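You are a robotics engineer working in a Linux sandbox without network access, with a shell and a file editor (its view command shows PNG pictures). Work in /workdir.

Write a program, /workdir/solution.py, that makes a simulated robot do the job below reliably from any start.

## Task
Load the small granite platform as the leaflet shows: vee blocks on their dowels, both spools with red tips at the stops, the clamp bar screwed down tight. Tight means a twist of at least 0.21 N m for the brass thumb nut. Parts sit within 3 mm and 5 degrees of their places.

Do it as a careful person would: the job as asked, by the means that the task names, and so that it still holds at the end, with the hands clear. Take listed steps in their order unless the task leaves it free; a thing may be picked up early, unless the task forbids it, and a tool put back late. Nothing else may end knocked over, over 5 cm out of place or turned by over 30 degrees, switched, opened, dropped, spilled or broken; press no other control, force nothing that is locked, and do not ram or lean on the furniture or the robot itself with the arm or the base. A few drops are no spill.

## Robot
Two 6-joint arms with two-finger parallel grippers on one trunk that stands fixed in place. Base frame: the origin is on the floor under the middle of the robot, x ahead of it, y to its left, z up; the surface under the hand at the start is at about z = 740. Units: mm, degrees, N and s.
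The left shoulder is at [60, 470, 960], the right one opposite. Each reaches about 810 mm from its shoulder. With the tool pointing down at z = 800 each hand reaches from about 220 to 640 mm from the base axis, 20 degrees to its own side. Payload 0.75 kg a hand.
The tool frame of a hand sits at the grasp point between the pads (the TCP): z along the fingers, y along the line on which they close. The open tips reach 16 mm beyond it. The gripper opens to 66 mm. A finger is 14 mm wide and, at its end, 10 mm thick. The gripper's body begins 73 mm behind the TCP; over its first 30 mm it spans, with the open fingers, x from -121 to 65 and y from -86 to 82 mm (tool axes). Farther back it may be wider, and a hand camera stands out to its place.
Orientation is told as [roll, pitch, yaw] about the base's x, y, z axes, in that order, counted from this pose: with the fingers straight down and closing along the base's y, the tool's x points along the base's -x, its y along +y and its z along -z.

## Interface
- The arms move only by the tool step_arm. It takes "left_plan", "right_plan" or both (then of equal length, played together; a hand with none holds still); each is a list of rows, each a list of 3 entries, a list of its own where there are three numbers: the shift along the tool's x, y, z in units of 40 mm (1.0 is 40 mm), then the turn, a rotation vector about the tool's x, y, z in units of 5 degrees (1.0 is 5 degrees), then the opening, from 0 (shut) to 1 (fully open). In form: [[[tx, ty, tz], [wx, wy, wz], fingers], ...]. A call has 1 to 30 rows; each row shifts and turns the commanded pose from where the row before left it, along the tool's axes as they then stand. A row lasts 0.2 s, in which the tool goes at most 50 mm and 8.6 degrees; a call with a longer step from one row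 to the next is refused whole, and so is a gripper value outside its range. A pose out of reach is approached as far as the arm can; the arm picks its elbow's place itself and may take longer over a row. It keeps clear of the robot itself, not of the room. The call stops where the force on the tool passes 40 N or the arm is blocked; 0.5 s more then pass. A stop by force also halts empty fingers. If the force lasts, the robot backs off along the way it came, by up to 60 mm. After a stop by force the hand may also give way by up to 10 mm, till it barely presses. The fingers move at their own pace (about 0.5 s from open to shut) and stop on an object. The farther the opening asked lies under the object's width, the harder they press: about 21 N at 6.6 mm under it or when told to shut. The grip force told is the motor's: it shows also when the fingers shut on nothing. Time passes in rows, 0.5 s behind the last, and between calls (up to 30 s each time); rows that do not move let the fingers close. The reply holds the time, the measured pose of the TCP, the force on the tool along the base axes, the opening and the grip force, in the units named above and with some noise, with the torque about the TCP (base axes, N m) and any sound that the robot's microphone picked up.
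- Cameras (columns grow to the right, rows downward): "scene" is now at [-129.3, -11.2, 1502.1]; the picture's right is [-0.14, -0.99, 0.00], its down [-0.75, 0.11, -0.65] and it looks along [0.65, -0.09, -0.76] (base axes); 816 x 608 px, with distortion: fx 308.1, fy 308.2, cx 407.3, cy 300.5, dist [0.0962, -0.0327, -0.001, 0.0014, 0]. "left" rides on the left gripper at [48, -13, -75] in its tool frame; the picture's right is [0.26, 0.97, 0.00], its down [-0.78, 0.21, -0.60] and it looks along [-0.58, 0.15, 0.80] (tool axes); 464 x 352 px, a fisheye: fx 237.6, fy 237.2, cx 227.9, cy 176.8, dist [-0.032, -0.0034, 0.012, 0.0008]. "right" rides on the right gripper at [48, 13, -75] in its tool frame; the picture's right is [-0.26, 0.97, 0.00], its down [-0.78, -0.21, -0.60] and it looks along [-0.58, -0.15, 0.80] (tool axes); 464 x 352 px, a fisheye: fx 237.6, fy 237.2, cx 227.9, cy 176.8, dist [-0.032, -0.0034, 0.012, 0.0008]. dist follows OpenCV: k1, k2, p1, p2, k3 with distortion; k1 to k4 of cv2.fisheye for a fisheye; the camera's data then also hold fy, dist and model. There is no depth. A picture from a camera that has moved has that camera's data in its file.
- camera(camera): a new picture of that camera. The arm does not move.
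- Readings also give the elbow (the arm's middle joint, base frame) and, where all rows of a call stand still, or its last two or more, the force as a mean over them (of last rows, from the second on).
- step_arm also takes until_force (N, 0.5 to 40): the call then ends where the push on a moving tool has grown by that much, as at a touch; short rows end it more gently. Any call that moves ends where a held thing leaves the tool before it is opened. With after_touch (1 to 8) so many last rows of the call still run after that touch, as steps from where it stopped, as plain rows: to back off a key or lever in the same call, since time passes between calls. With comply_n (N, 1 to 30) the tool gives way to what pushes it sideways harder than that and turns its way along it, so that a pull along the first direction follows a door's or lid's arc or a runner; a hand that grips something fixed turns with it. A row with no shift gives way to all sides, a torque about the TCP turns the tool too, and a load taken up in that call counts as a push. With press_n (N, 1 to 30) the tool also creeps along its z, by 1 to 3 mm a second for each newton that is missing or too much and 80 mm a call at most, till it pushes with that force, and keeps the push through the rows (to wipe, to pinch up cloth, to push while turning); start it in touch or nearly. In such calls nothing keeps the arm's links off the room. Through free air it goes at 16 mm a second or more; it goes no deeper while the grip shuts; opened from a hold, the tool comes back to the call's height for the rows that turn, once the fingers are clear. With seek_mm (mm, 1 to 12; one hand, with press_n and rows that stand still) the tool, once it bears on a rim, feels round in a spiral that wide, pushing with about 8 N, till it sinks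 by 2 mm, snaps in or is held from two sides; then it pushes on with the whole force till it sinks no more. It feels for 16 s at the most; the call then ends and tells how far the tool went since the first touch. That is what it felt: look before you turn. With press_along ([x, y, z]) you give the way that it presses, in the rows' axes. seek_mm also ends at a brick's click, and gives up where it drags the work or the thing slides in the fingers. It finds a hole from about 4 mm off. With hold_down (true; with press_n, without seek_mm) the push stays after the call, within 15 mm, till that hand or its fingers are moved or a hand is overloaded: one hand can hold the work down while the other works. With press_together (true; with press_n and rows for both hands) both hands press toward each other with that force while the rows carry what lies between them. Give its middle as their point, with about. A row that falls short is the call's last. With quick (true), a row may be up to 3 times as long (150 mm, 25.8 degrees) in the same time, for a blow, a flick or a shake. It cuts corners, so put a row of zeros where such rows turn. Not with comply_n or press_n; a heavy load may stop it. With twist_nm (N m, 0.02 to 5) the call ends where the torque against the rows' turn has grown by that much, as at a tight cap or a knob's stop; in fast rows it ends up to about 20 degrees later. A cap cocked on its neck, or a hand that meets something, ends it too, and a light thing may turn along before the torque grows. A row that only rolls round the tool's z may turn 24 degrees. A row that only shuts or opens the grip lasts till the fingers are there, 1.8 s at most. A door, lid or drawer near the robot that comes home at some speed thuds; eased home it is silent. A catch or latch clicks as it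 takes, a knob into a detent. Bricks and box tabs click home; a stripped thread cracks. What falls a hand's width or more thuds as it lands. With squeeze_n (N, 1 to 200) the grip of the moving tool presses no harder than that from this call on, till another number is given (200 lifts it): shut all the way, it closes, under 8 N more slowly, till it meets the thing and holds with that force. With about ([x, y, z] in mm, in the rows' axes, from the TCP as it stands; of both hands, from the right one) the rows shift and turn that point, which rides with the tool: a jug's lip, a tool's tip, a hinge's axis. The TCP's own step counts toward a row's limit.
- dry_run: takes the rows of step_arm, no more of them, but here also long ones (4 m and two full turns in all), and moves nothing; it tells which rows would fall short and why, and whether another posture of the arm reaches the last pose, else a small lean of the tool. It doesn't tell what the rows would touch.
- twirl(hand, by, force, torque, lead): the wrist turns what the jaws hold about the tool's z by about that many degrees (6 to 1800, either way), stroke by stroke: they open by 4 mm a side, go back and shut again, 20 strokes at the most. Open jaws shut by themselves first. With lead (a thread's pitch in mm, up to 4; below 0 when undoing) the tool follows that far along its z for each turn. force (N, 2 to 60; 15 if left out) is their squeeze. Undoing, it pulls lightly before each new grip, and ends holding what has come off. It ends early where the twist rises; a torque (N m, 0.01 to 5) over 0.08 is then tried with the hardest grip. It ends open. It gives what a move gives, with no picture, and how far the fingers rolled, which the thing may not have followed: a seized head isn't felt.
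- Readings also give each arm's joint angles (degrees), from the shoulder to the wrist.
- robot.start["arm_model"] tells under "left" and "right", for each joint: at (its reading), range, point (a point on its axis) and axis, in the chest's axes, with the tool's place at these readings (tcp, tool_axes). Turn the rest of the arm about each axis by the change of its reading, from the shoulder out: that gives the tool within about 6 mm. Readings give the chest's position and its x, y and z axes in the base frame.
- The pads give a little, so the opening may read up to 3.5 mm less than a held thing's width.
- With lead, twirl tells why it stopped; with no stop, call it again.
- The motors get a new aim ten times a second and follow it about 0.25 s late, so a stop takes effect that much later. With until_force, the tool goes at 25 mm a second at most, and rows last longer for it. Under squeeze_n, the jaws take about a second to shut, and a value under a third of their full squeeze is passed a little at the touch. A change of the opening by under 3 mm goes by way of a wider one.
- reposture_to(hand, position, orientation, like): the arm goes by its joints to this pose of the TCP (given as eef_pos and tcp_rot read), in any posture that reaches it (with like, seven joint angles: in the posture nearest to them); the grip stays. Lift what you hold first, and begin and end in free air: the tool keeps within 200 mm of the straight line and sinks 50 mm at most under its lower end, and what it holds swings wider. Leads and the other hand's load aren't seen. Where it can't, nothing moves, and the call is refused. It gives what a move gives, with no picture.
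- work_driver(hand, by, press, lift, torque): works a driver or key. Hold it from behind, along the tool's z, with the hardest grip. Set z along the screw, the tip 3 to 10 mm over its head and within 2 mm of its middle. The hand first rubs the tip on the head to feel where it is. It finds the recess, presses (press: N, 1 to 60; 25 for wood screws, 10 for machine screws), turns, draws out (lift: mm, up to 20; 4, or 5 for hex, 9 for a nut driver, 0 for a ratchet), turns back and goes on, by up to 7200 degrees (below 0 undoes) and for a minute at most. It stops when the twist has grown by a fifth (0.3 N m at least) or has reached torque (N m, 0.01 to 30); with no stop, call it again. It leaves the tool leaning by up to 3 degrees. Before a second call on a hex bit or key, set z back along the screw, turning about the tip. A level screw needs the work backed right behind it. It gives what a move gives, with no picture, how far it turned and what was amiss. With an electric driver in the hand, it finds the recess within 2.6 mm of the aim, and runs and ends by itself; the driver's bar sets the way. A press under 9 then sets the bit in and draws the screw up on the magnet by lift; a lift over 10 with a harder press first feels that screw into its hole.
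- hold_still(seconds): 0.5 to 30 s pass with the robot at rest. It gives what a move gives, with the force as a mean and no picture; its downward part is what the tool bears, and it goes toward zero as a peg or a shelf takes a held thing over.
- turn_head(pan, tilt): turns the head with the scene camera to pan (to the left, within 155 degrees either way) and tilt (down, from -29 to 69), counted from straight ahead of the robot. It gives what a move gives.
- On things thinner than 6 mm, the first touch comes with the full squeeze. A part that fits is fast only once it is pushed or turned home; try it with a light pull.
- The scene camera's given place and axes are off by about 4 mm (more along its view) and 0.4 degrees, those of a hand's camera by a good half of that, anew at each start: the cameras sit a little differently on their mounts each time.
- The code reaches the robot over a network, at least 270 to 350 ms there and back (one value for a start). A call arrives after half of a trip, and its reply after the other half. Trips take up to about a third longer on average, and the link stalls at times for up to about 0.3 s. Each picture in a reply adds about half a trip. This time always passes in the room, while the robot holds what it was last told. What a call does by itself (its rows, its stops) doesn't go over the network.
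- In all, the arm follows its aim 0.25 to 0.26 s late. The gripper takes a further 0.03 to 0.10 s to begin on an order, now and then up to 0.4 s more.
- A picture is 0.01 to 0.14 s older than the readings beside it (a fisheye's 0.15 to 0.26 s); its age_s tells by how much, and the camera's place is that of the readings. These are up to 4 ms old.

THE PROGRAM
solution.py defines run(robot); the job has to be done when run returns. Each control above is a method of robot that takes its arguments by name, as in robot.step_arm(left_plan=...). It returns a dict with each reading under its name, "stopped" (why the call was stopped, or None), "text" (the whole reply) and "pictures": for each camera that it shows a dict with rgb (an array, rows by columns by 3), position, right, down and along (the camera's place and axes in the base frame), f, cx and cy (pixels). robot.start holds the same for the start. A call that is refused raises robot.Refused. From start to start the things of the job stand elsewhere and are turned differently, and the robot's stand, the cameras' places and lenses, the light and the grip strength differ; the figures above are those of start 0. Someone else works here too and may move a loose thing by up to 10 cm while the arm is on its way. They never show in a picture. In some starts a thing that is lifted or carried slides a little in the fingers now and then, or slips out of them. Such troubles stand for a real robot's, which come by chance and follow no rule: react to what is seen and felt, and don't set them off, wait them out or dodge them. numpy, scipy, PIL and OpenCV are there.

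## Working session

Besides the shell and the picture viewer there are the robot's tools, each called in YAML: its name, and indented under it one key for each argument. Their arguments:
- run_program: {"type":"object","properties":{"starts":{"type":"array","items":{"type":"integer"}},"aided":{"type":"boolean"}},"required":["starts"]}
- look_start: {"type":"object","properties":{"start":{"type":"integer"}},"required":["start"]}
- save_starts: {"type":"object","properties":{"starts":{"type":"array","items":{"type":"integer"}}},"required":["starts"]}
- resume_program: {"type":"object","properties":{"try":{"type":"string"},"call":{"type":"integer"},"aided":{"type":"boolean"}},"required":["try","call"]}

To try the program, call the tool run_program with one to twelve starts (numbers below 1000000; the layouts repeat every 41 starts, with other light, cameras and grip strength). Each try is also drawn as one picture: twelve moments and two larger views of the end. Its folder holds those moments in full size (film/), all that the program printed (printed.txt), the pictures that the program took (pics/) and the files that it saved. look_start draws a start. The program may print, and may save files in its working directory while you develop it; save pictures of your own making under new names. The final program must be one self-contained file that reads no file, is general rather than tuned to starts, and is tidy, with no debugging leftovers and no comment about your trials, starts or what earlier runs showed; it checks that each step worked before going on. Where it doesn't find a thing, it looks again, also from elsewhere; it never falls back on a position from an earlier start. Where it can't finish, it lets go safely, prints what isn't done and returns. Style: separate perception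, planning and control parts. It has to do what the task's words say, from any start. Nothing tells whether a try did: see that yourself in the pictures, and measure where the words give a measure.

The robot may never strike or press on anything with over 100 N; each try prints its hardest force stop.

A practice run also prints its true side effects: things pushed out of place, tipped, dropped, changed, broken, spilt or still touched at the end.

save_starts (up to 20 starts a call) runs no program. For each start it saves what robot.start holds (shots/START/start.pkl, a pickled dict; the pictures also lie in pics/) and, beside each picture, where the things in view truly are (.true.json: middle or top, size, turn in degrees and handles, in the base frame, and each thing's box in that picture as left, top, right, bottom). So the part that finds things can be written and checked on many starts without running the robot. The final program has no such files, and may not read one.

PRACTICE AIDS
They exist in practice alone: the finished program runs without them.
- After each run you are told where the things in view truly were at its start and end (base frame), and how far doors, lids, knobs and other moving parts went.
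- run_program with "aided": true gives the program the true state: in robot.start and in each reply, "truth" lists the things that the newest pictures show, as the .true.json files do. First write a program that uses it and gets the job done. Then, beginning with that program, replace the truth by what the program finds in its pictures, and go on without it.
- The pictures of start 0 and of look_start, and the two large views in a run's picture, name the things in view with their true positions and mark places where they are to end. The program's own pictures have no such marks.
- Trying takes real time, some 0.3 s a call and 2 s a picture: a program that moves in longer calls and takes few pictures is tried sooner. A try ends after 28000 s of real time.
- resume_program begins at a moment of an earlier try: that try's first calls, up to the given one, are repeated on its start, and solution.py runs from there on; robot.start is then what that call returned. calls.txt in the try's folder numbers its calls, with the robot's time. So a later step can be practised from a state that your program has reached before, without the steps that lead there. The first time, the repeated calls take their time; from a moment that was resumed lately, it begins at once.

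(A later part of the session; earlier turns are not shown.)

View /workdir/pics/sheet.png

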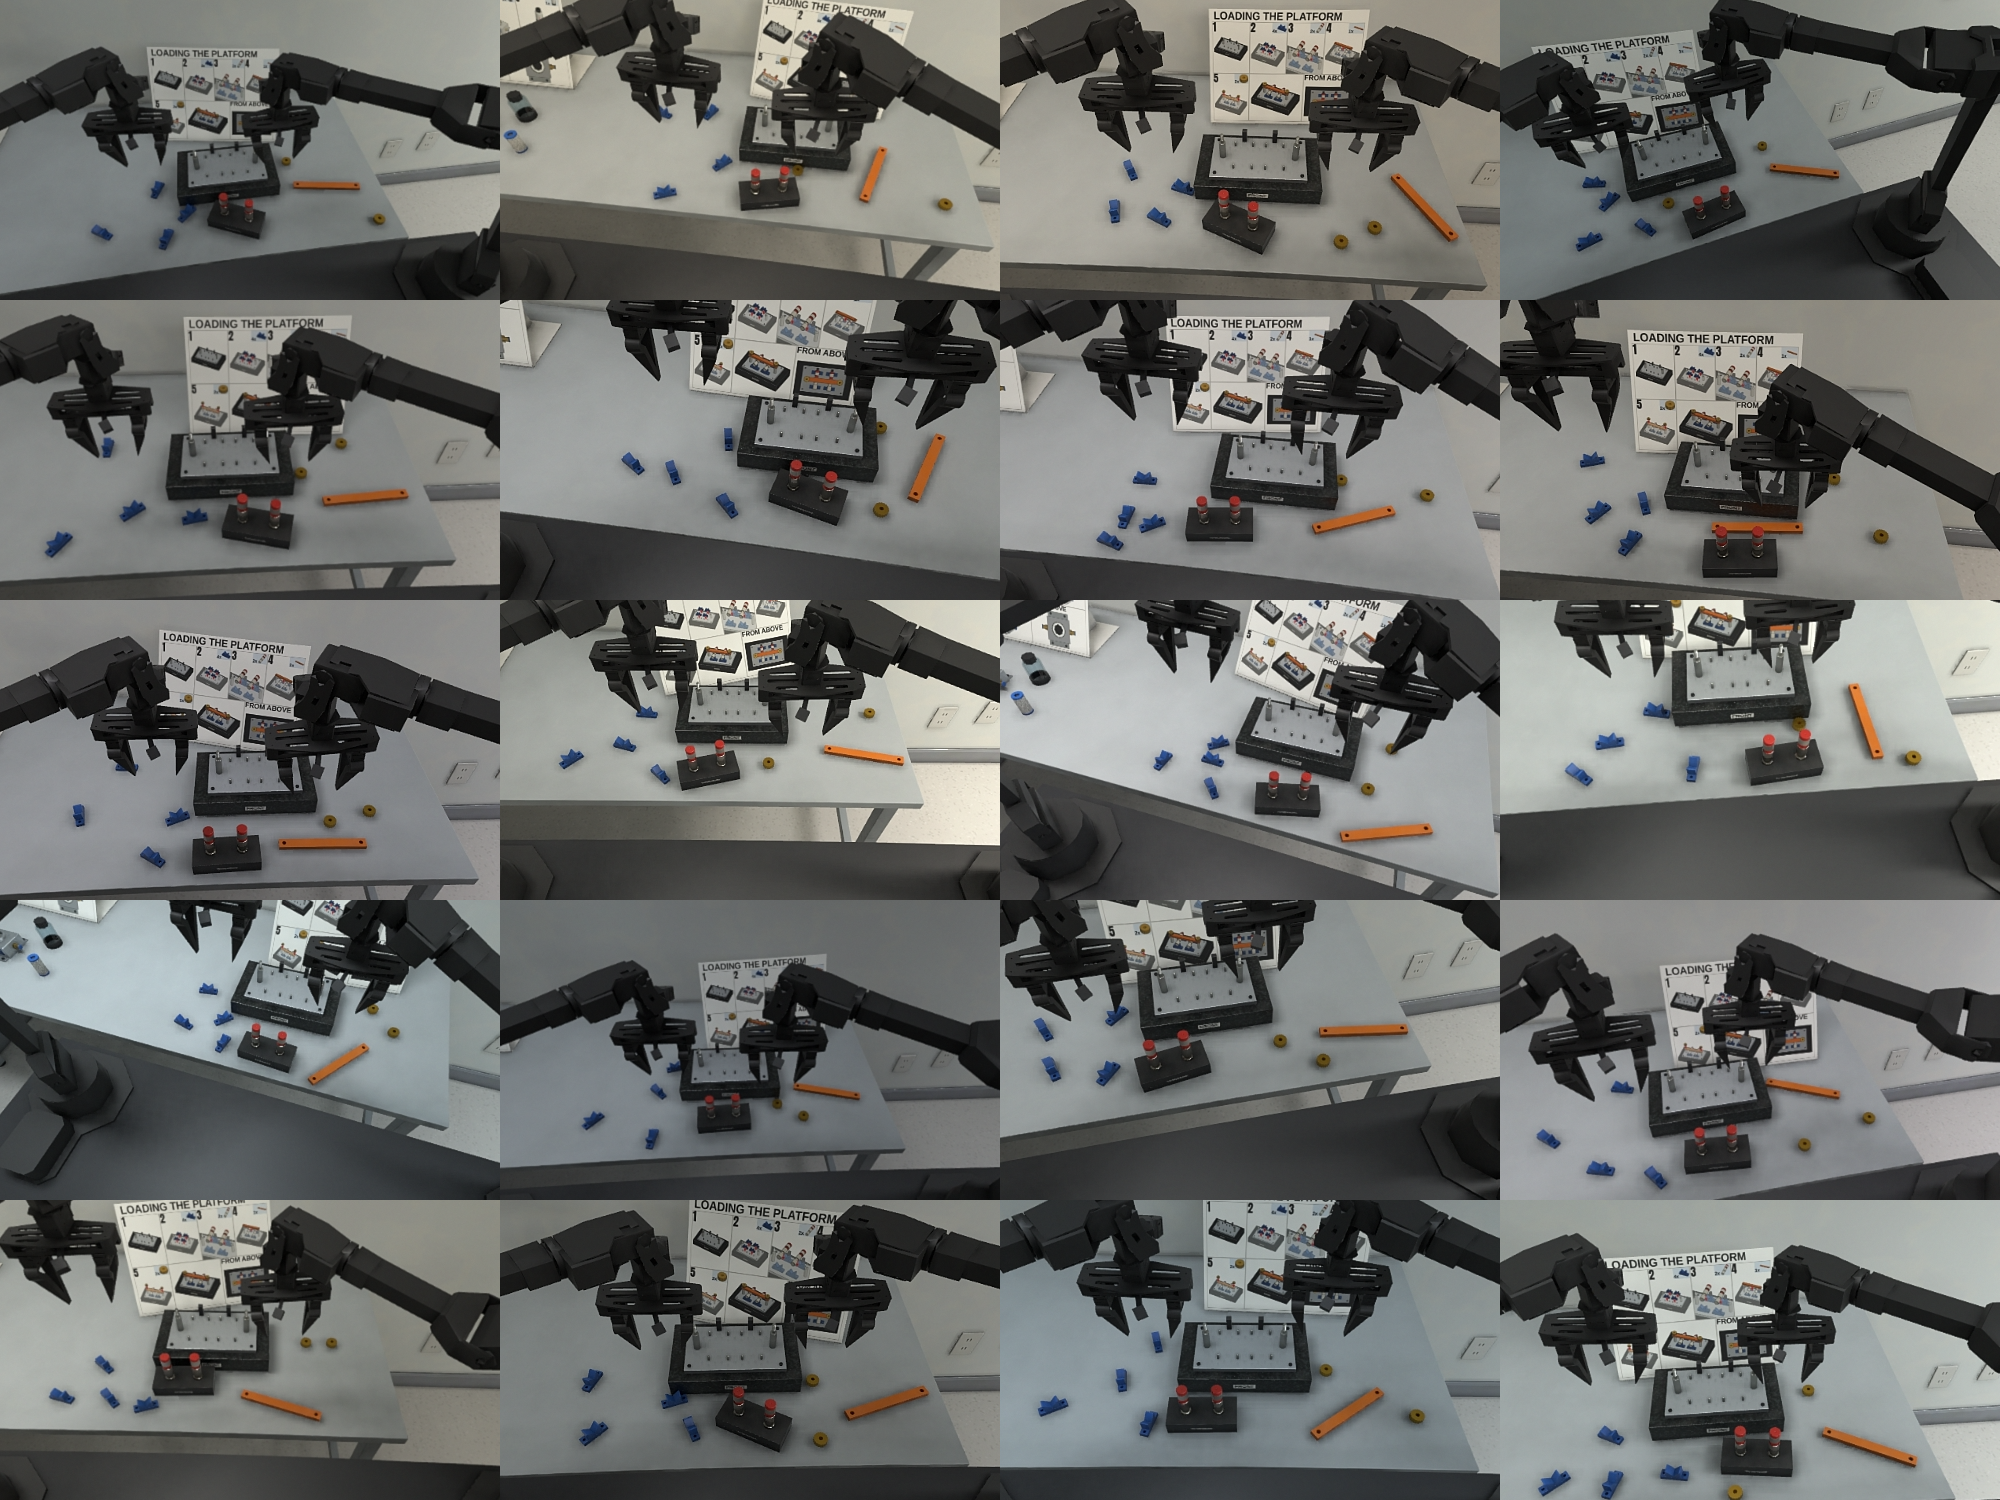

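```bash
mkdir -p /workdir/dev; cd /workdir; cat > dev/base.py <<'EOF'
import numpy as np, cv2, pickle, math
from scipy.spatial.transform import Rotation as Rot
R0=np.diag([-1.,1.,-1.])
def rpy2R(r): return Rot.from_euler('xyz',r,degrees=True).as_matrix()@R0
def R2rpy(R): return Rot.from_matrix(R@R0.T).as_euler('xyz',degrees=True)
def Rz(a): return Rot.from_euler('z',a,degrees=True).as_matrix()
def Ry(a): return Rot.from_euler('y',a,degrees=True).as_matrix()
def Rx(a): return Rot.from_euler('x',a,degrees=True).as_matrix()
class X:
    def __init__(s,robot):
        s.r=robot; s.last=robot.start; s.log=[]
        s.cmd={h:s.pose(h) for h in ('left','right')}
        s.g={'left':1.0,'right':1.0}
    def pose(s,h): return np.array(s.last[h+'_eef_pos']),rpy2R(s.last[h+'_tcp_rot'])
    def rows(s,h,p,R,n=None,step=40,ang=8,g=None):
        p0,Ra=s.cmd[h]
        rv=Rot.from_matrix(Ra.T@R).as_rotvec(degrees=True)
        if n is None: n=max(1,int(np.ceil(max(np.linalg.norm(p-p0)/step,np.linalg.norm(rv)/ang))))
        if g is not None: s.g[h]=g
        out=[];Rc=Ra
        for i in range(n):
            out.append([list(map(float,Rc.T@(p-p0)/n/40)),list(map(float,rv/n/5)),s.g[h]])
            Rc=Rc@Rot.from_rotvec(rv/n,degrees=True).as_matrix()
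        return out
    def move(s,h,p,R,step=40,g=None,**kw):
        p=np.array(p,float)
        rows=s.rows(h,p,R,step=step,g=g)
        for i in range(0,len(rows),30):
            s.last=s.r.step_arm(**{h+'_plan':rows[i:i+30]},**kw)
        s.cmd[h]=(p,R)
        s.rep(h)
        return s.last
    def rep(s,h):
        q,Rq=s.pose(h);p,R=s.cmd[h]
        print(h,'t',s.last['clock'],'cmd',p.round(1),R2rpy(R).round(1),'err',(q-p).round(1),Rot.from_matrix(Rq@R.T).as_rotvec(degrees=True).round(1),'F',s.last[h+'_ft_force'],'T',s.last[h+'_ft_torque'],'op',s.last[h+'_opening'],s.last['stopped'],list(s.last.get('pictures',{})),s.last[h+'_joint angles'])
    def cam(s,c):
        r=s.r.camera(camera=c); s.log.append((c,r,dict(s.last,pictures=None)))
        return r
    def save(s): pickle.dump(s.log,open('log.pkl','wb'))
EOF
cat > dev/e1.py <<'EOF'
def run(robot):
    x=X(robot)
    x.move('right',[300,-400,1000],rpy2R([0,0,0]))
    print(x.last['text'])
    x.move('left',[300,400,1000],rpy2R([0,0,0]))
    r=x.cam('scene'); print(r['text'], r.keys())
    x.move('right',[420,-120,980],rpy2R([0,-35,0])); x.cam('right')
    x.move('right',[520,-150,960],rpy2R([0,-45,0])); x.cam('right')
    x.move('right',[560,-150,960],rpy2R([0,-45,0])); x.cam('right')
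    x.move('right',[560,-50,960],rpy2R([0,-45,0])); x.cam('right')
    x.move('right',[560,20,960],rpy2R([0,-45,0])); x.cam('right')
    x.move('right',[560,20,900],rpy2R([0,-45,0])); x.cam('right')
    x.move('right',[560,-70,900],rpy2R([0,-45,0])); x.cam('right')
    x.move('right',[560,-150,900],rpy2R([0,-45,0])); x.cam('right')
    x.move('right',[480,-60,930],rpy2R([0,0,0])); x.cam('right')
    x.move('right',[480,-60,890],rpy2R([0,0,0])); x.cam('right')
    x.move('right',[480,-60,900],rpy2R([0,20,0])); x.cam('right')
    x.save()
EOF
cat dev/base.py dev/e1.py > solution.py
```

```text
(no output)
```

run_program:
  starts: [0]
  aided: true

```text
start 0: the program ran to its end; ended at 27 s after 25 calls; force stops 0; side effects: none; picture: runs/003_start0/film.png
truly, at the start (base frame, mm): blue vee block middle [349.0, 316.0, 755.0], turned 57.0 degrees; blue vee block middle [305.0, 144.0, 755.0], turned 158.0 degrees; blue vee block middle [477.0, 176.0, 755.0], turned -23.0 degrees; blue vee block middle [378.0, 89.0, 755.0], turned 134.0 degrees; red-tipped spool middle [347.0, -19.0, 803.0], turned -115.0 degrees; red-tipped spool middle [318.0, -83.0, 803.0], turned -115.0 degrees; orange clamp bar middle [418.0, -339.0, 747.0], turned 81.0 degrees; brass thumb nut middle [282.0, -447.0, 748.0], turned 137.0 degrees; brass thumb nut middle [534.0, -240.0, 748.0], turned 51.0 degrees; twin spool pallet middle [332.0, -51.0, 757.0], turned -115.0 degrees
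truly, at the end (base frame, mm): blue vee block middle [349.0, 316.0, 755.0], turned 57.0 degrees; blue vee block middle [305.0, 144.0, 755.0], turned 158.0 degrees; blue vee block middle [477.0, 176.0, 755.0], turned -23.0 degrees; blue vee block middle [378.0, 89.0, 755.0], turned 134.0 degrees; red-tipped spool middle [347.0, -19.0, 803.0], turned -115.0 degrees; red-tipped spool middle [318.0, -83.0, 803.0], turned -115.0 degrees; orange clamp bar middle [418.0, -339.0, 747.0], turned 81.0 degrees; brass thumb nut middle [282.0, -447.0, 748.0], turned 137.0 degrees; brass thumb nut middle [534.0, -240.0, 748.0], turned 51.0 degrees; twin spool pallet middle [332.0, -51.0, 757.0], turned -115.0 degrees; leaflet middle [764.0, -32.0, 873.0], turned -99.0 degrees; new element middle [375.0, 730.0, 771.0], turned -90.0 degrees
[160.0, -190.0]
chest position: [-0.0, 0.0, 960.0]
chest axes: [[1.0, 0.0, 0.0], [0.0, 1.0, 0.0], [0.0, 0.0, 1.0]]
head pan, tilt: [-8.3, 49.3]
left t 4.4 cmd [ 300.  400. 1000.] [0. 0. 0.] err [ 2.3 -2.1 -4.5] [-0.1  0.8 -0.3] F [6.2, -1.7, 2.0] T [0.12, 0.17, -0.02] op 66.1 None [] [16.4, -18.1, 0.0, 121.3, 0.3, 77.6, 15.9]
taken dict_keys(['stopped', 'text', 'taken', 'truth', 'pictures'])
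right t 7.4 cmd [ 420. -120.  980.] [  0. -35.   0.] err [-1.5 -2.2  3.1] [ 0.2  0.4 -0.3] F [-3.5, -5.0, -0.3] T [-0.09, 0.12, -0.11] op 66.0 None [] [54.9, 15.6, 0.0, 91.0, -33.7, 56.8, 69.8]
right t 9.3 cmd [ 520. -150.  960.] [  0. -45.   0.] err [-4.1  0.8  3. ] [0.2 0.4 0.1] F [-4.8, -5.2, 0.1] T [-0.05, 0.09, -0.04] op 66.0 None [] [45.4, 22.6, 0.0, 88.7, -45.7, 43.9, 72.2]
right t 10.8 cmd [ 560. -150.  960.] [  0. -45.   0.] err [-3.7 -1.   3.4] [0.2 0.1 0.3] F [-6.4, -5.8, -0.2] T [0.05, -0.03, 0.02] op 66.0 None [] [41.8, 27.5, 0.0, 80.7, -42.5, 43.5, 65.8]
right t 12.7 cmd [560. -50. 960.] [  0. -45.   0.] err [-0.8 -3.4  3.5] [ 0.1  0.1 -0.2] F [-8.3, -9.3, -1.1] T [0.0, -0.08, 0.01] op 66.0 None [] [49.3, 43.9, 0.0, 51.8, -39.0, 58.1, 62.8]
right t 14.6 cmd [560.  20. 960.] [  0. -45.   0.] err [ -1.4 -24.4  -4. ] [-0.6  0.7 -0.1] F [-0.6, -2.2, 1.7] T [-0.05, 0.15, -0.11] op 66.0 None [] [52.5, 64.8, 0.0, 12.6, -35.3, 75.5, 53.0]
right t 16.4 cmd [560.  20. 900.] [  0. -45.   0.] err [ -2.  -24.3 -24.5] [-1.7  1.6 -0.2] F [11.5, 15.4, -1.9] T [-0.05, 0.11, -0.1] op 66.0 None [] [52.5, 62.7, 0.0, 31.8, -38.9, 62.9, 63.1]
right t 18.3 cmd [560. -70. 900.] [  0. -45.   0.] err [ -1.3 -21.1 -20.6] [-1.2  1.4 -0.1] F [7.4, 8.5, -2.2] T [-0.01, 0.06, -0.08] op 66.0 None [] [46.6, 43.1, 0.0, 69.3, -46.0, 45.4, 73.0]
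right t 20.0 cmd [ 560. -150.  900.] [  0. -45.   0.] err [ -0.3 -18.6 -14.5] [-0.9  1.4 -0.1] F [6.7, 6.2, -3.6] T [-0.05, 0.07, -0.09] op 66.0 None [] [40.0, 32.8, 0.0, 87.2, -50.9, 35.7, 75.9]
right t 22.6 cmd [480. -60. 930.] [0. 0. 0.] err [ -0.2 -22.5   2.7] [ 0.1 -0.4  0. ] F [-11.4, -10.2, -2.4] T [0.0, -0.12, -0.01] op 66.0 None [] [42.8, 51.5, 0.0, 32.3, -0.2, 95.9, 42.7]
right t 24.2 cmd [480. -60. 890.] [0. 0. 0.] err [ -0.3 -21.   -5.8] [-0.3  0.5  0. ] F [6.3, 6.3, 0.7] T [-0.07, 0.08, 0.0] op 66.0 None [] [42.8, 52.6, 0.0, 39.6, 0.2, 88.4, 42.7]
right t 26.0 cmd [480. -60. 900.] [ 0. 20.  0.] err [ -2.6 -20.6  -6.3] [  0.1 -12.1   0.3] F [-3.9, -3.1, 0.3] T [0.06, -0.1, -0.05] op 66.0 None [] [41.2, 64.5, 0.0, 14.7, 5.5, 106.7, 42.2]
```

```bash
cd /workdir; ls -R runs/003_start0 | head -80; cat runs/003_start0/calls.txt; head -30 runs/003_start0/printed.txt
```

```text
runs/003_start0:
calls.txt
film
film.png
log.pkl
pics
printed.txt
solution.py

runs/003_start0/film:
00_0s.png
01_0s.png
02_5s.png
03_5s.png
04_11s.png
05_11s.png
06_17s.png
07_17s.png
08_23s.png
09_23s.png
10_27s.png
11_27s.png

runs/003_start0/pics:
000_left.json
000_left.png
000_right.json
000_right.png
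000_scene.json
000_scene.png
003_scene.json
003_scene.png
005_right.json
005_right.png
007_right.json
007_right.png
010_right.json
010_right.png
012_right.json
012_right.png
014_right.json
014_right.png
017_right.json
017_right.png
019_right.json
019_right.png
021_right.json
021_right.png
024_right.json
024_right.png
026_right.json
026_right.png
028_right.json
028_right.png
1 2.2 s step_arm
2 4.4 s step_arm
3 4.7 s camera
4 7.4 s step_arm
5 7.7 s camera
6 9.3 s step_arm
7 9.6 s camera
8 10.8 s step_arm
9 11.1 s camera
10 12.7 s step_arm
11 13.1 s camera
12 14.6 s step_arm
13 15.0 s camera
14 16.4 s step_arm
15 16.7 s camera
16 18.3 s step_arm
17 18.7 s camera
18 20.0 s step_arm
19 20.4 s camera
20 22.6 s step_arm
21 23.1 s camera
22 24.2 s step_arm
23 24.6 s camera
24 26.0 s step_arm
25 26.3 s camera
right t 2.2 cmd [ 300. -400. 1000.] [0. 0. 0.] err [ 2.4  2.2 -2.3] [0.2 0.9 0.2] F [5.3, 2.4, 1.8] T [-0.09, 0.14, 0.01] op 66.0 None [] [16.2, -18.1, 0.0, 120.9, 0.5, 78.1, 15.9]
clock: 2.2
left_eef_pos: [328.2, 133.6, 1043.7]
left_tcp_rot: [0.4, 0.5, -0.1]
left_ft_force: [2.6, -2.1, 2.0]
left_ft_torque: [0.19, 0.1, 0.02]
left_opening: 66.1
left_grasp_force: 0.0
left_joint angles: [51.4, 14.5, 0.0, 74.1, 0.1, 92.1, 51.3]
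left_elbow: [143.5, 367.0, 1239.1]
right_eef_pos: [302.4, -397.8, 997.7]
right_tcp_rot: [0.2, 0.9, 0.2]
right_ft_force: [5.3, 2.4, 1.8]
right_ft_torque: [-0.09, 0.14, 0.01]
right_opening: 66.0
right_grasp_force: 0.1
right_joint angles: [16.2, -18.1, 0.0, 120.9, 0.5, 78.1, 15.9]
right_elbow: [24.5, -480.7, 1264.6]
right joints allow a turn about the tool's z of: [160.0, -190.0]
chest position: [-0.0, 0.0, 960.0]
chest axes: [[1.0, 0.0, 0.0], [0.0, 1.0, 0.0], [0.0, 0.0, 1.0]]
head pan, tilt: [-8.3, 49.3]
left t 4.4 cmd [ 300.  400. 1000.] [0. 0. 0.] err [ 2.3 -2.1 -4.5] [-0.1  0.8 -0.3] F [6.2, -1.7, 2.0] T [0.12, 0.17, -0.02] op 66.1 None [] [16.4, -18.1, 0.0, 121.3, 0.3, 77.6, 15.9]
taken dict_keys(['stopped', 'text', 'taken', 'truth', 'pictures'])
right t 7.4 cmd [ 420. -120.  980.] [  0. -35.   0.] err [-1.5 -2.2  3.1] [ 0.2  0.4 -0.3] F [-3.5, -5.0, -0.3] T [-0.09, 0.12, -0.11] op 66.0 None [] [54.9, 15.6, 0.0, 91.0, -33.7, 56.8, 69.8]
right t 9.3 cmd [ 520. -150.  960.] [  0. -45.   0.] err [-4.1  0.8  3. ] [0.2 0.4 0.1] F [-4.8, -5.2, 0.1] T [-0.05, 0.09, -0.04] op 66.0 None [] [45.4, 22.6, 0.0, 88.7, -45.7, 43.9, 72.2]
right t 10.8 cmd [ 560. -150.  960.] [  0. -45.   0.] err [-3.7 -1.   3.4] [0.2 0.1 0.3] F [-6.4, -5.8, -0.2] T [0.05, -0.03, 0.02] op 66.0 None [] [41.8, 27.5, 0.0, 80.7, -42.5, 43.5, 65.8]
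right t 12.7 cmd [560. -50. 960.] [  0. -45.   0.] err [-0.8 -3.4  3.5] [ 0.1  0.1 -0.2] F [-8.3, -9.3, -1.1] T [0.0, -0.08, 0.01] op 66.0 None [] [49.3, 43.9, 0.0, 51.8, -39.0, 58.1, 62.8]
right t 14.6 cmd [560.  20. 960.] [  0. -45.   0.] err [ -1.4 -24.4  -4. ] [-0.6  0.7 -0.1] F [-0.6, -2.2, 1.7] T [-0.05, 0.15, -0.11] op 66.0 None [] [52.5, 64.8, 0.0, 12.6, -35.3, 75.5, 53.0]
right t 16.4 cmd [560.  20. 900.] [  0. -45.   0.] err [ -2.  -24.3 -24.5] [-1.7  1.6 -0.2] F [11.5, 15.4, -1.9] T [-0.05, 0.11, -0.1] op 66.0 None [] [52.5, 62.7, 0.0, 31.8, -38.9, 62.9, 63.1]
```

View /workdir/runs/003_start0/film.png

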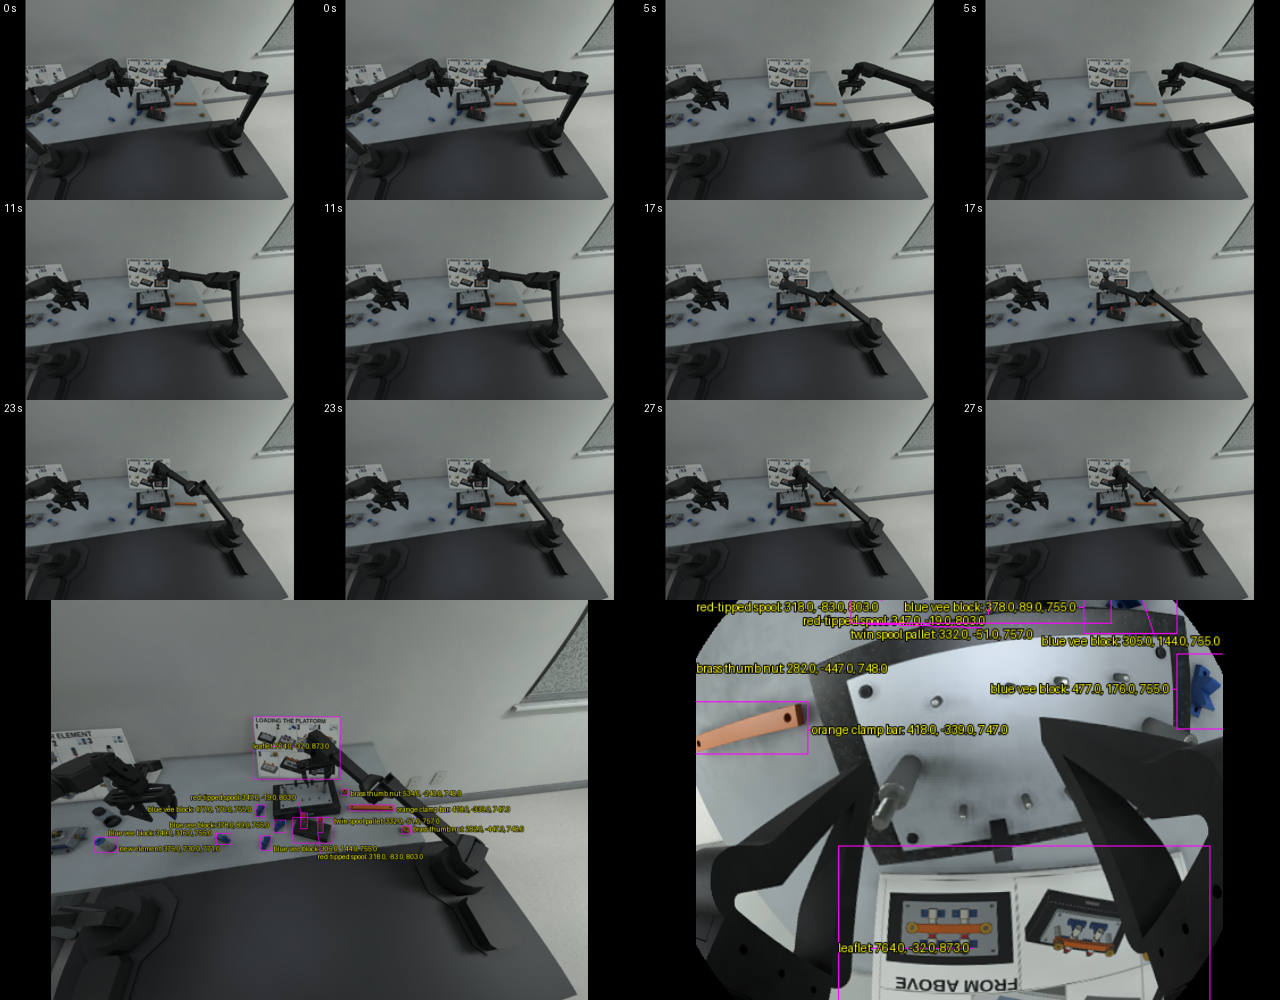

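```bash
cd /workdir; cat > dev/mont.py <<'EOF'
import sys
from PIL import Image, ImageDraw
def mont(files,out,cols=3,scale=1.4,rot=True):
    ims=[Image.open(f).convert('RGB') for f in files]
    if rot: ims=[i.rotate(180) for i in ims]
    w,h=int(ims[0].width*scale),int(ims[0].height*scale)
    W=Image.new('RGB',(w*cols,h*((len(ims)+cols-1)//cols)))
    for k,i in enumerate(ims):
        i=i.resize((w,h),Image.LANCZOS); ImageDraw.Draw(i).text((3,3),files[k].split('/')[-1],fill=(255,255,0))
        W.paste(i,((k%cols)*w,(k//cols)*h))
    W.save(out)
if __name__=='__main__':
    mont(sys.argv[4:],'/workdir/pics/m.png',int(sys.argv[1]),float(sys.argv[2]),sys.argv[3]=='1')
EOF
cd runs/003_start0/pics; python3 ../../../dev/mont.py 3 1.4 1 007_right.png 010_right.png 012_right.png 017_right.png 019_right.png 021_right.png 024_right.png 026_right.png 028_right.png
```

```text
(no output)
```

View /workdir/pics/m.png

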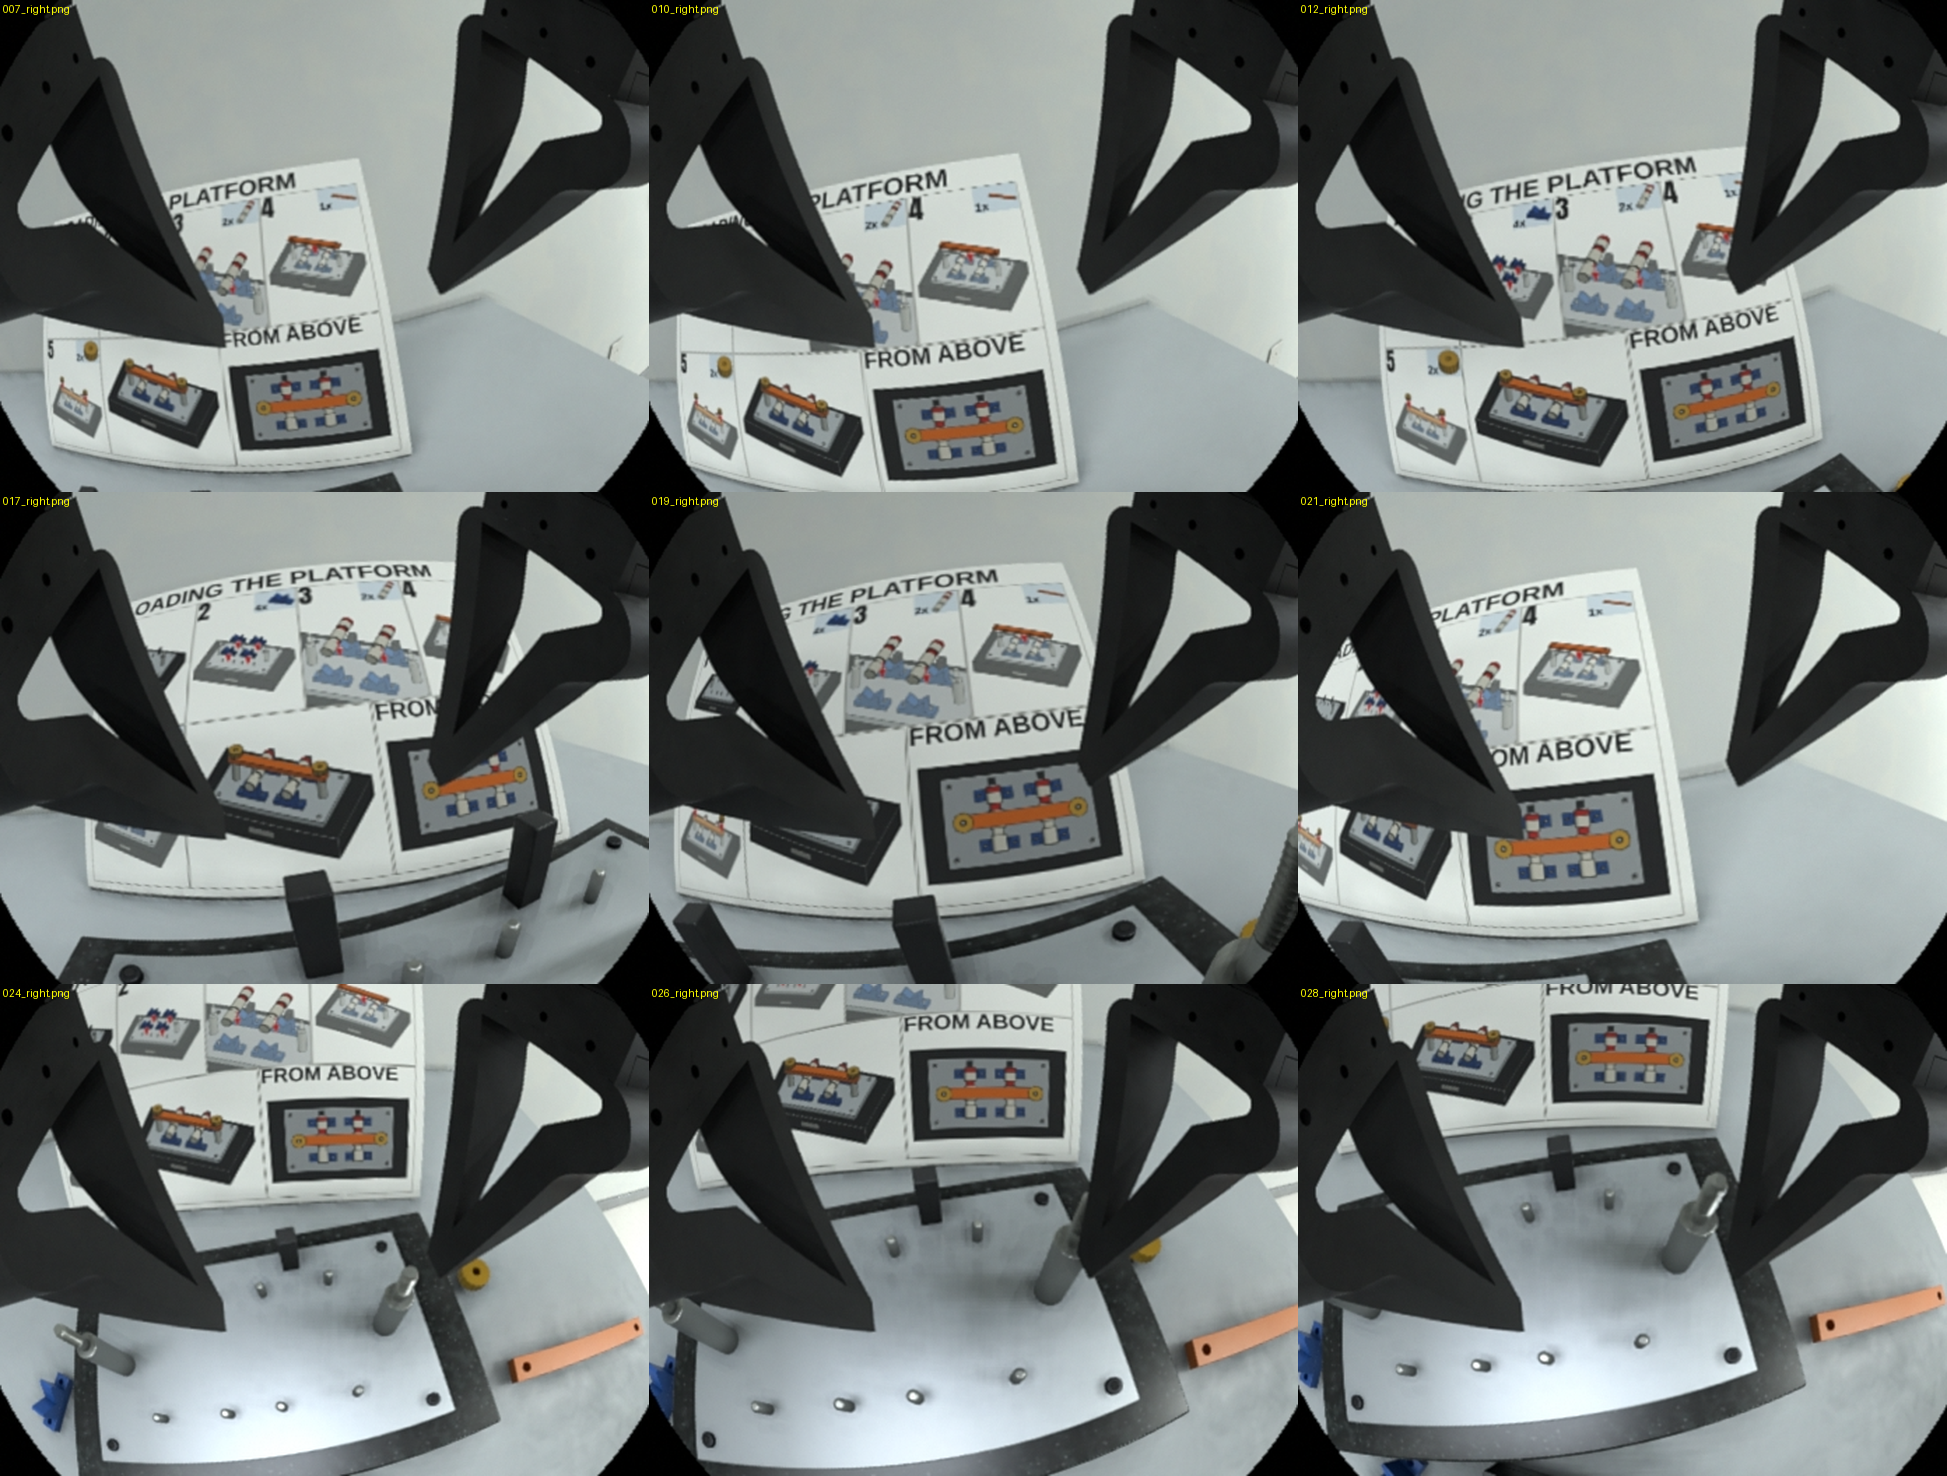

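```bash
cd /workdir; python3 -c "
from PIL import Image
p='runs/003_start0/pics/'
a=Image.open(p+'019_right.png').rotate(180).crop((130,50,360,300)).resize((920,1000),Image.LANCZOS)
b=Image.open(p+'017_right.png').rotate(180).crop((100,50,330,300)).resize((920,1000),Image.LANCZOS)
W=Image.new('RGB',(1840,1000));W.paste(a,(0,0));W.paste(b,(920,0));W.save('pics/m.png')"
```

```text
(no output)
```

View /workdir/pics/m.png

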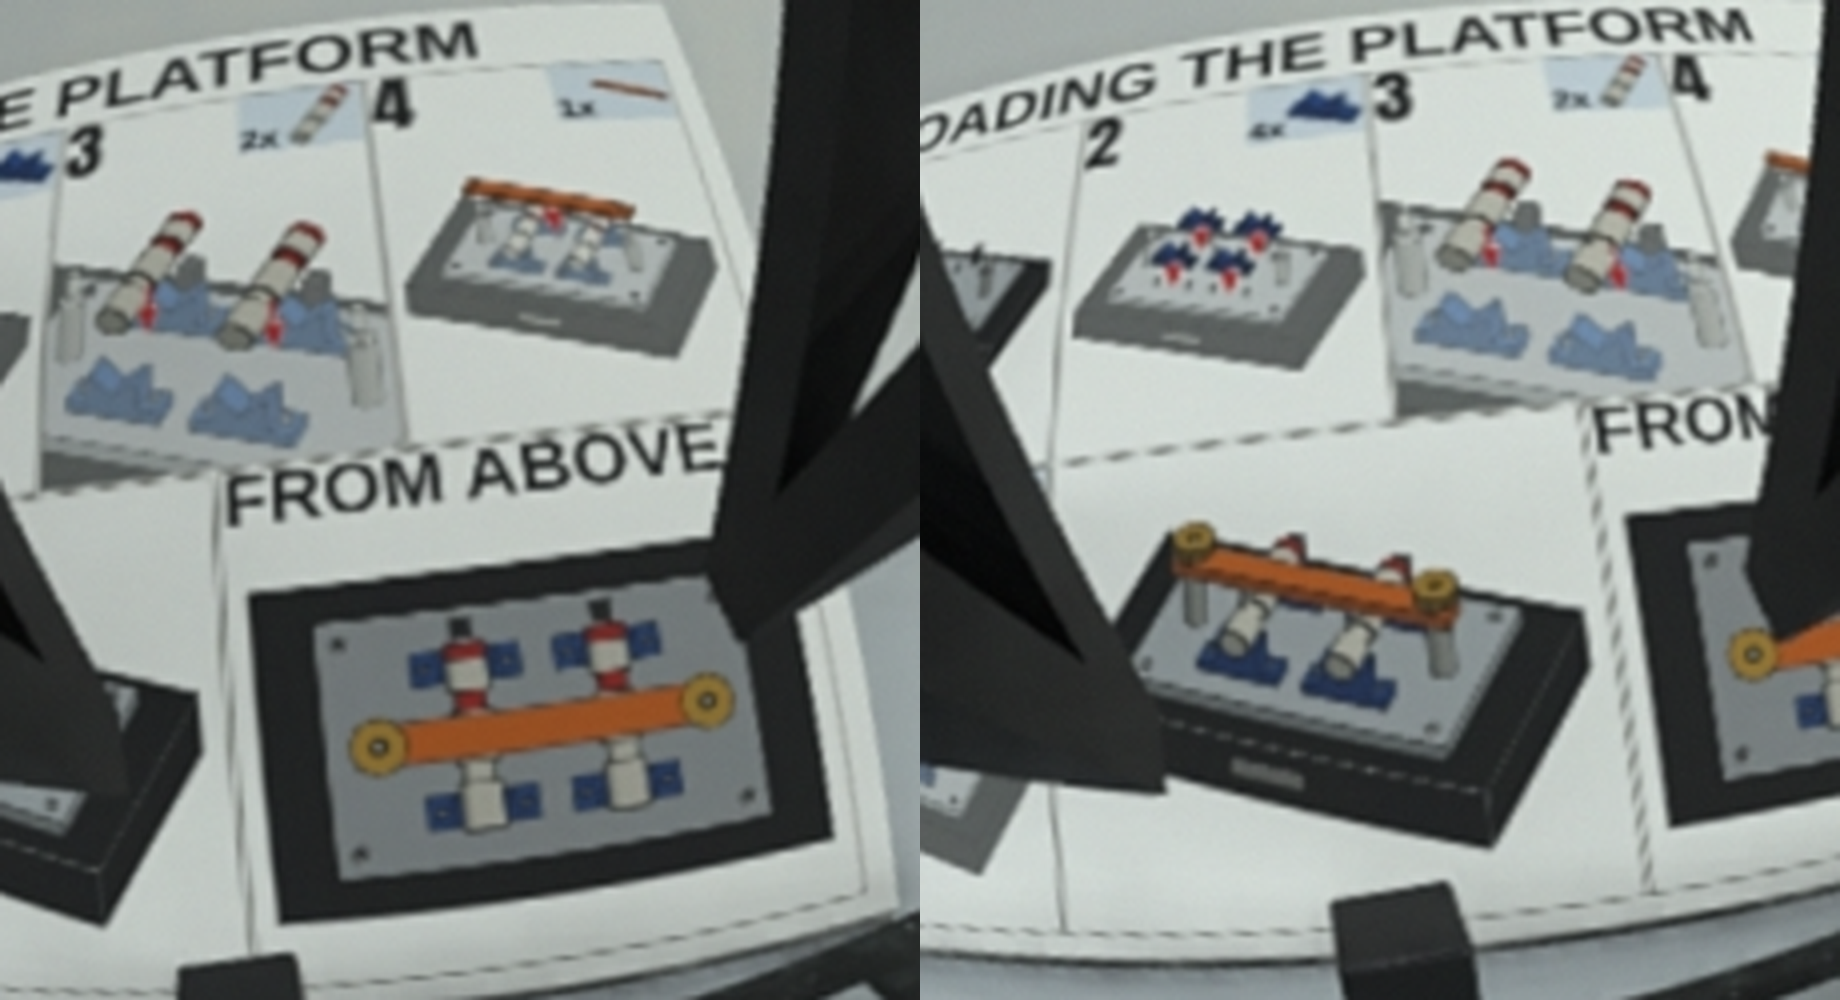

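```bash
cd /workdir; cat > dev/e2.py <<'EOF'
def run(robot):
    x=X(robot)
    x.move('right',[300,-400,1000],rpy2R([0,0,0]))
    x.move('left',[300,400,1000],rpy2R([0,0,0]))
    r=x.cam('scene')
    for pt in [(-10,45),(-10,20),(10,60),(-35,50)]:
        x.last=robot.turn_head(pan=pt[0],tilt=pt[1]); print(list(x.last.get('pictures',{}))); x.cam('scene')
    def T(az,tilt,roll=0): return Rz(az)@Ry(-tilt)@Rz(roll)@R0
    for p,R in [([440,-120,960],T(0,0)),([440,-80,930],T(0,0)),([440,-130,900],T(40,0)),([430,-60,880],T(0,10)),([480,-80,880],T(45,20,-45)),([500,-100,900],T(45,20,0)),([500,-130,900],T(45,20,45)),([520,-60,890],T(45,30,-45)),([480,-10,880],T(45,30,-45)),([500,-20,880],T(45,30,-90)),([440,-100,900],T(45,30,-45)),([470,-190,880],T(45,30,45))]:
        x.move('right',p,R); x.cam('right')
    x.move('right',[440,-240,900],T(0,0))
    x.move('right',[520,-240,790],T(0,0)); x.cam('right')
    x.move('right',[480,-240,780],T(0,20)); x.cam('right')
    x.move('right',[430,-260,790],T(0,0)); x.cam('right')
    x.move('right',[400,-340,800],T(0,0)); x.cam('right')
    x.move('right',[400,-340,790],T(80,0)); x.cam('right')
    x.move('right',[310,-240,810],T(80,0)); x.cam('right')
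    x.move('right',[310,-160,830],T(80,30)); x.cam('right')
    x.move('right',[300,-400,1000],T(0,0))
    x.move('left',[349,316,900],T(0,0)); x.cam('left')
    x.move('left',[349,316,800],T(-33,0)); x.cam('left')
    x.move('left',[349,316,800],T(57,0)); x.cam('left')
    x.move('left',[345,319,790],T(-33,25)); x.cam('left')
    x.move('left',[360,310,795],T(-33,-25)); x.cam('left')
    for g in (0.5,0.3,0):
        x.move('left',[349,316,900],T(-33,0),g=g); x.cam('left')
    x.save()
EOF
cat dev/base.py dev/e2.py > solution.py
```

```text
(no output)
```

run_program:
  starts: [0]
  aided: true

```text
start 0: the program ran to its end; ended at 87 s after 67 calls; force stops 2, the hardest at 61 N; side effects: none; picture: runs/004_start0/film.png
truly, at the start (base frame, mm): blue vee block middle [349.0, 316.0, 755.0], turned 57.0 degrees; blue vee block middle [305.0, 144.0, 755.0], turned 158.0 degrees; blue vee block middle [477.0, 176.0, 755.0], turned -23.0 degrees; blue vee block middle [378.0, 89.0, 755.0], turned 134.0 degrees; red-tipped spool middle [347.0, -19.0, 803.0], turned -115.0 degrees; red-tipped spool middle [318.0, -83.0, 803.0], turned -115.0 degrees; orange clamp bar middle [418.0, -339.0, 747.0], turned 81.0 degrees; brass thumb nut middle [282.0, -447.0, 748.0], turned 137.0 degrees; brass thumb nut middle [534.0, -240.0, 748.0], turned 51.0 degrees; twin spool pallet middle [332.0, -51.0, 757.0], turned -115.0 degrees
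truly, at the end (base frame, mm): blue vee block middle [349.0, 316.0, 755.0], turned 57.0 degrees; blue vee block middle [305.0, 144.0, 755.0], turned 158.0 degrees; blue vee block middle [477.0, 176.0, 755.0], turned -23.0 degrees; blue vee block middle [378.0, 89.0, 755.0], turned 134.0 degrees; red-tipped spool middle [347.0, -19.0, 803.0], turned -115.0 degrees; red-tipped spool middle [318.0, -83.0, 803.0], turned -115.0 degrees; orange clamp bar middle [418.0, -339.0, 747.0], turned 81.0 degrees; brass thumb nut middle [282.0, -447.0, 748.0], turned 137.0 degrees; brass thumb nut middle [534.0, -240.0, 748.0], turned 51.0 degrees; twin spool pallet middle [332.0, -51.0, 757.0], turned -115.0 degrees
22.7, 0.0, 113.5, 14.3, 49.1, 54.1]
right t 55.1 cmd [ 400. -340.  800.] [0. 0. 0.] err [-157.4   84.6   19.4] [  3.1  11.6 -20.1] F [3.6, 4.8, -2.4] T [-0.09, 0.12, 0.06] op 65.9 None [] [41.8, 9.0, 0.0, 131.7, 15.6, 45.2, 50.4]
right t 58.7 cmd [ 400. -340.  790.] [ 0.  0. 80.] err [-156.2   87.1   27.6] [  4.3  10.7 -20.9] F [1.9, 0.4, 3.5] T [-0.11, 0.13, 0.03] op 65.9 None [] [42.0, 8.8, 0.0, 132.4, 16.3, 43.1, -29.4]
right t 60.6 cmd [ 310. -240.  810.] [ 0.  0. 80.] err [-91.1  43.7  25.9] [  4.1  10.8 -20.5] F [-3.4, -3.9, 0.9] T [0.13, -0.12, -0.04] op 65.9 None [] [52.7, 9.5, 0.0, 126.1, 15.7, 46.8, -17.8]
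right t 62.7 cmd [ 310. -160.  830.] [  0. -30.  80.] err [-58.6  33.3  19.2] [  2.5  11.5 -20. ] F [4.2, 5.5, -2.3] T [-0.08, 0.12, 0.07] op 65.9 None [] [54.5, 8.4, 0.0, 130.7, 45.1, 18.1, -42.9]
right t 66.3 cmd [ 300. -400. 1000.] [0. 0. 0.] err [-113.5   37.5   13.6] [  3.6  11.9 -19.9] F [0.9, 1.6, -3.5] T [0.05, -0.08, 0.0] op 65.9 None [] [28.1, -32.5, 0.0, 129.5, 10.1, 90.2, 47.5]
left t 67.9 cmd [349. 316. 900.] [0. 0. 0.] err [-3.8  4.1 -3. ] [ 0.   1.1 -0.1] F [-5.9, 3.6, 1.1] T [0.11, 0.19, 0.0] op 66.1 None [] [27.4, 2.4, 0.0, 120.0, 0.6, 58.7, 27.0]
left t 70.2 cmd [349. 316. 800.] [  0.   0. -33.] err [ 1.1 -1.1  0.9] [-0.4  0.   0.5] F [2.5, -0.3, 3.0] T [0.17, 0.16, -0.07] op 66.1 None [] [27.9, 15.7, 0.0, 125.0, 0.6, 39.2, -5.1]
left t 73.9 cmd [349. 316. 800.] [ 0.  0. 57.] err [-0.2 -1.  -1.8] [-0.2  0.4 -0.4] F [-0.5, -0.9, 2.0] T [0.14, 0.19, -0.02] op 66.1 None [] [28.0, 16.1, 0.0, 125.1, 0.6, 39.0, 84.1]
left t 77.7 cmd [345. 319. 790.] [  0. -25. -33.] err [-3.  -2.2 -8.2] [0.4 3.5 5.9] F [5.2, -4.6, -4.9] T [0.05, 0.24, -0.04] op 66.1 None [] [27.9, 12.4, 0.0, 143.1, 18.0, 3.0, -16.7]
left t 80.5 cmd [360. 310. 795.] [ -0.  25. -33.] err [-0.3  0.2 -2.9] [-0.8  2.1  6.1] F [-5.7, 2.5, 1.9] T [-0.13, -0.11, 0.03] op 66.1 None [] [27.1, 32.9, 0.0, 101.2, 1.8, 72.4, -1.2]
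left t 82.6 cmd [349. 316. 900.] [  0.   0. -33.] err [  3.8  -0.6 -11.8] [0.4 3.9 6.1] F [6.4, -2.9, -0.9] T [0.09, 0.19, 0.01] op 32.9 None [] [26.9, 6.4, 0.0, 116.7, 1.8, 60.6, -1.0]
left t 84.3 cmd [349. 316. 900.] [  0.   0. -33.] err [  3.5   0.9 -11. ] [0.3 3.5 5.8] F [7.7, -3.0, -1.9] T [0.05, 0.18, -0.02] op 20.1 None [] [26.7, 5.9, 0.0, 117.2, 1.7, 60.2, -1.3]
left t 86.0 cmd [349. 316. 900.] [  0.   0. -33.] err [  3.2   0.5 -10.9] [0.2 3.6 5.8] F [3.5, -1.7, -1.4] T [0.03, 0.03, -0.09] op 0.0 None [] [26.7, 5.9, 0.0, 117.2, 1.8, 60.2, -1.4]
```

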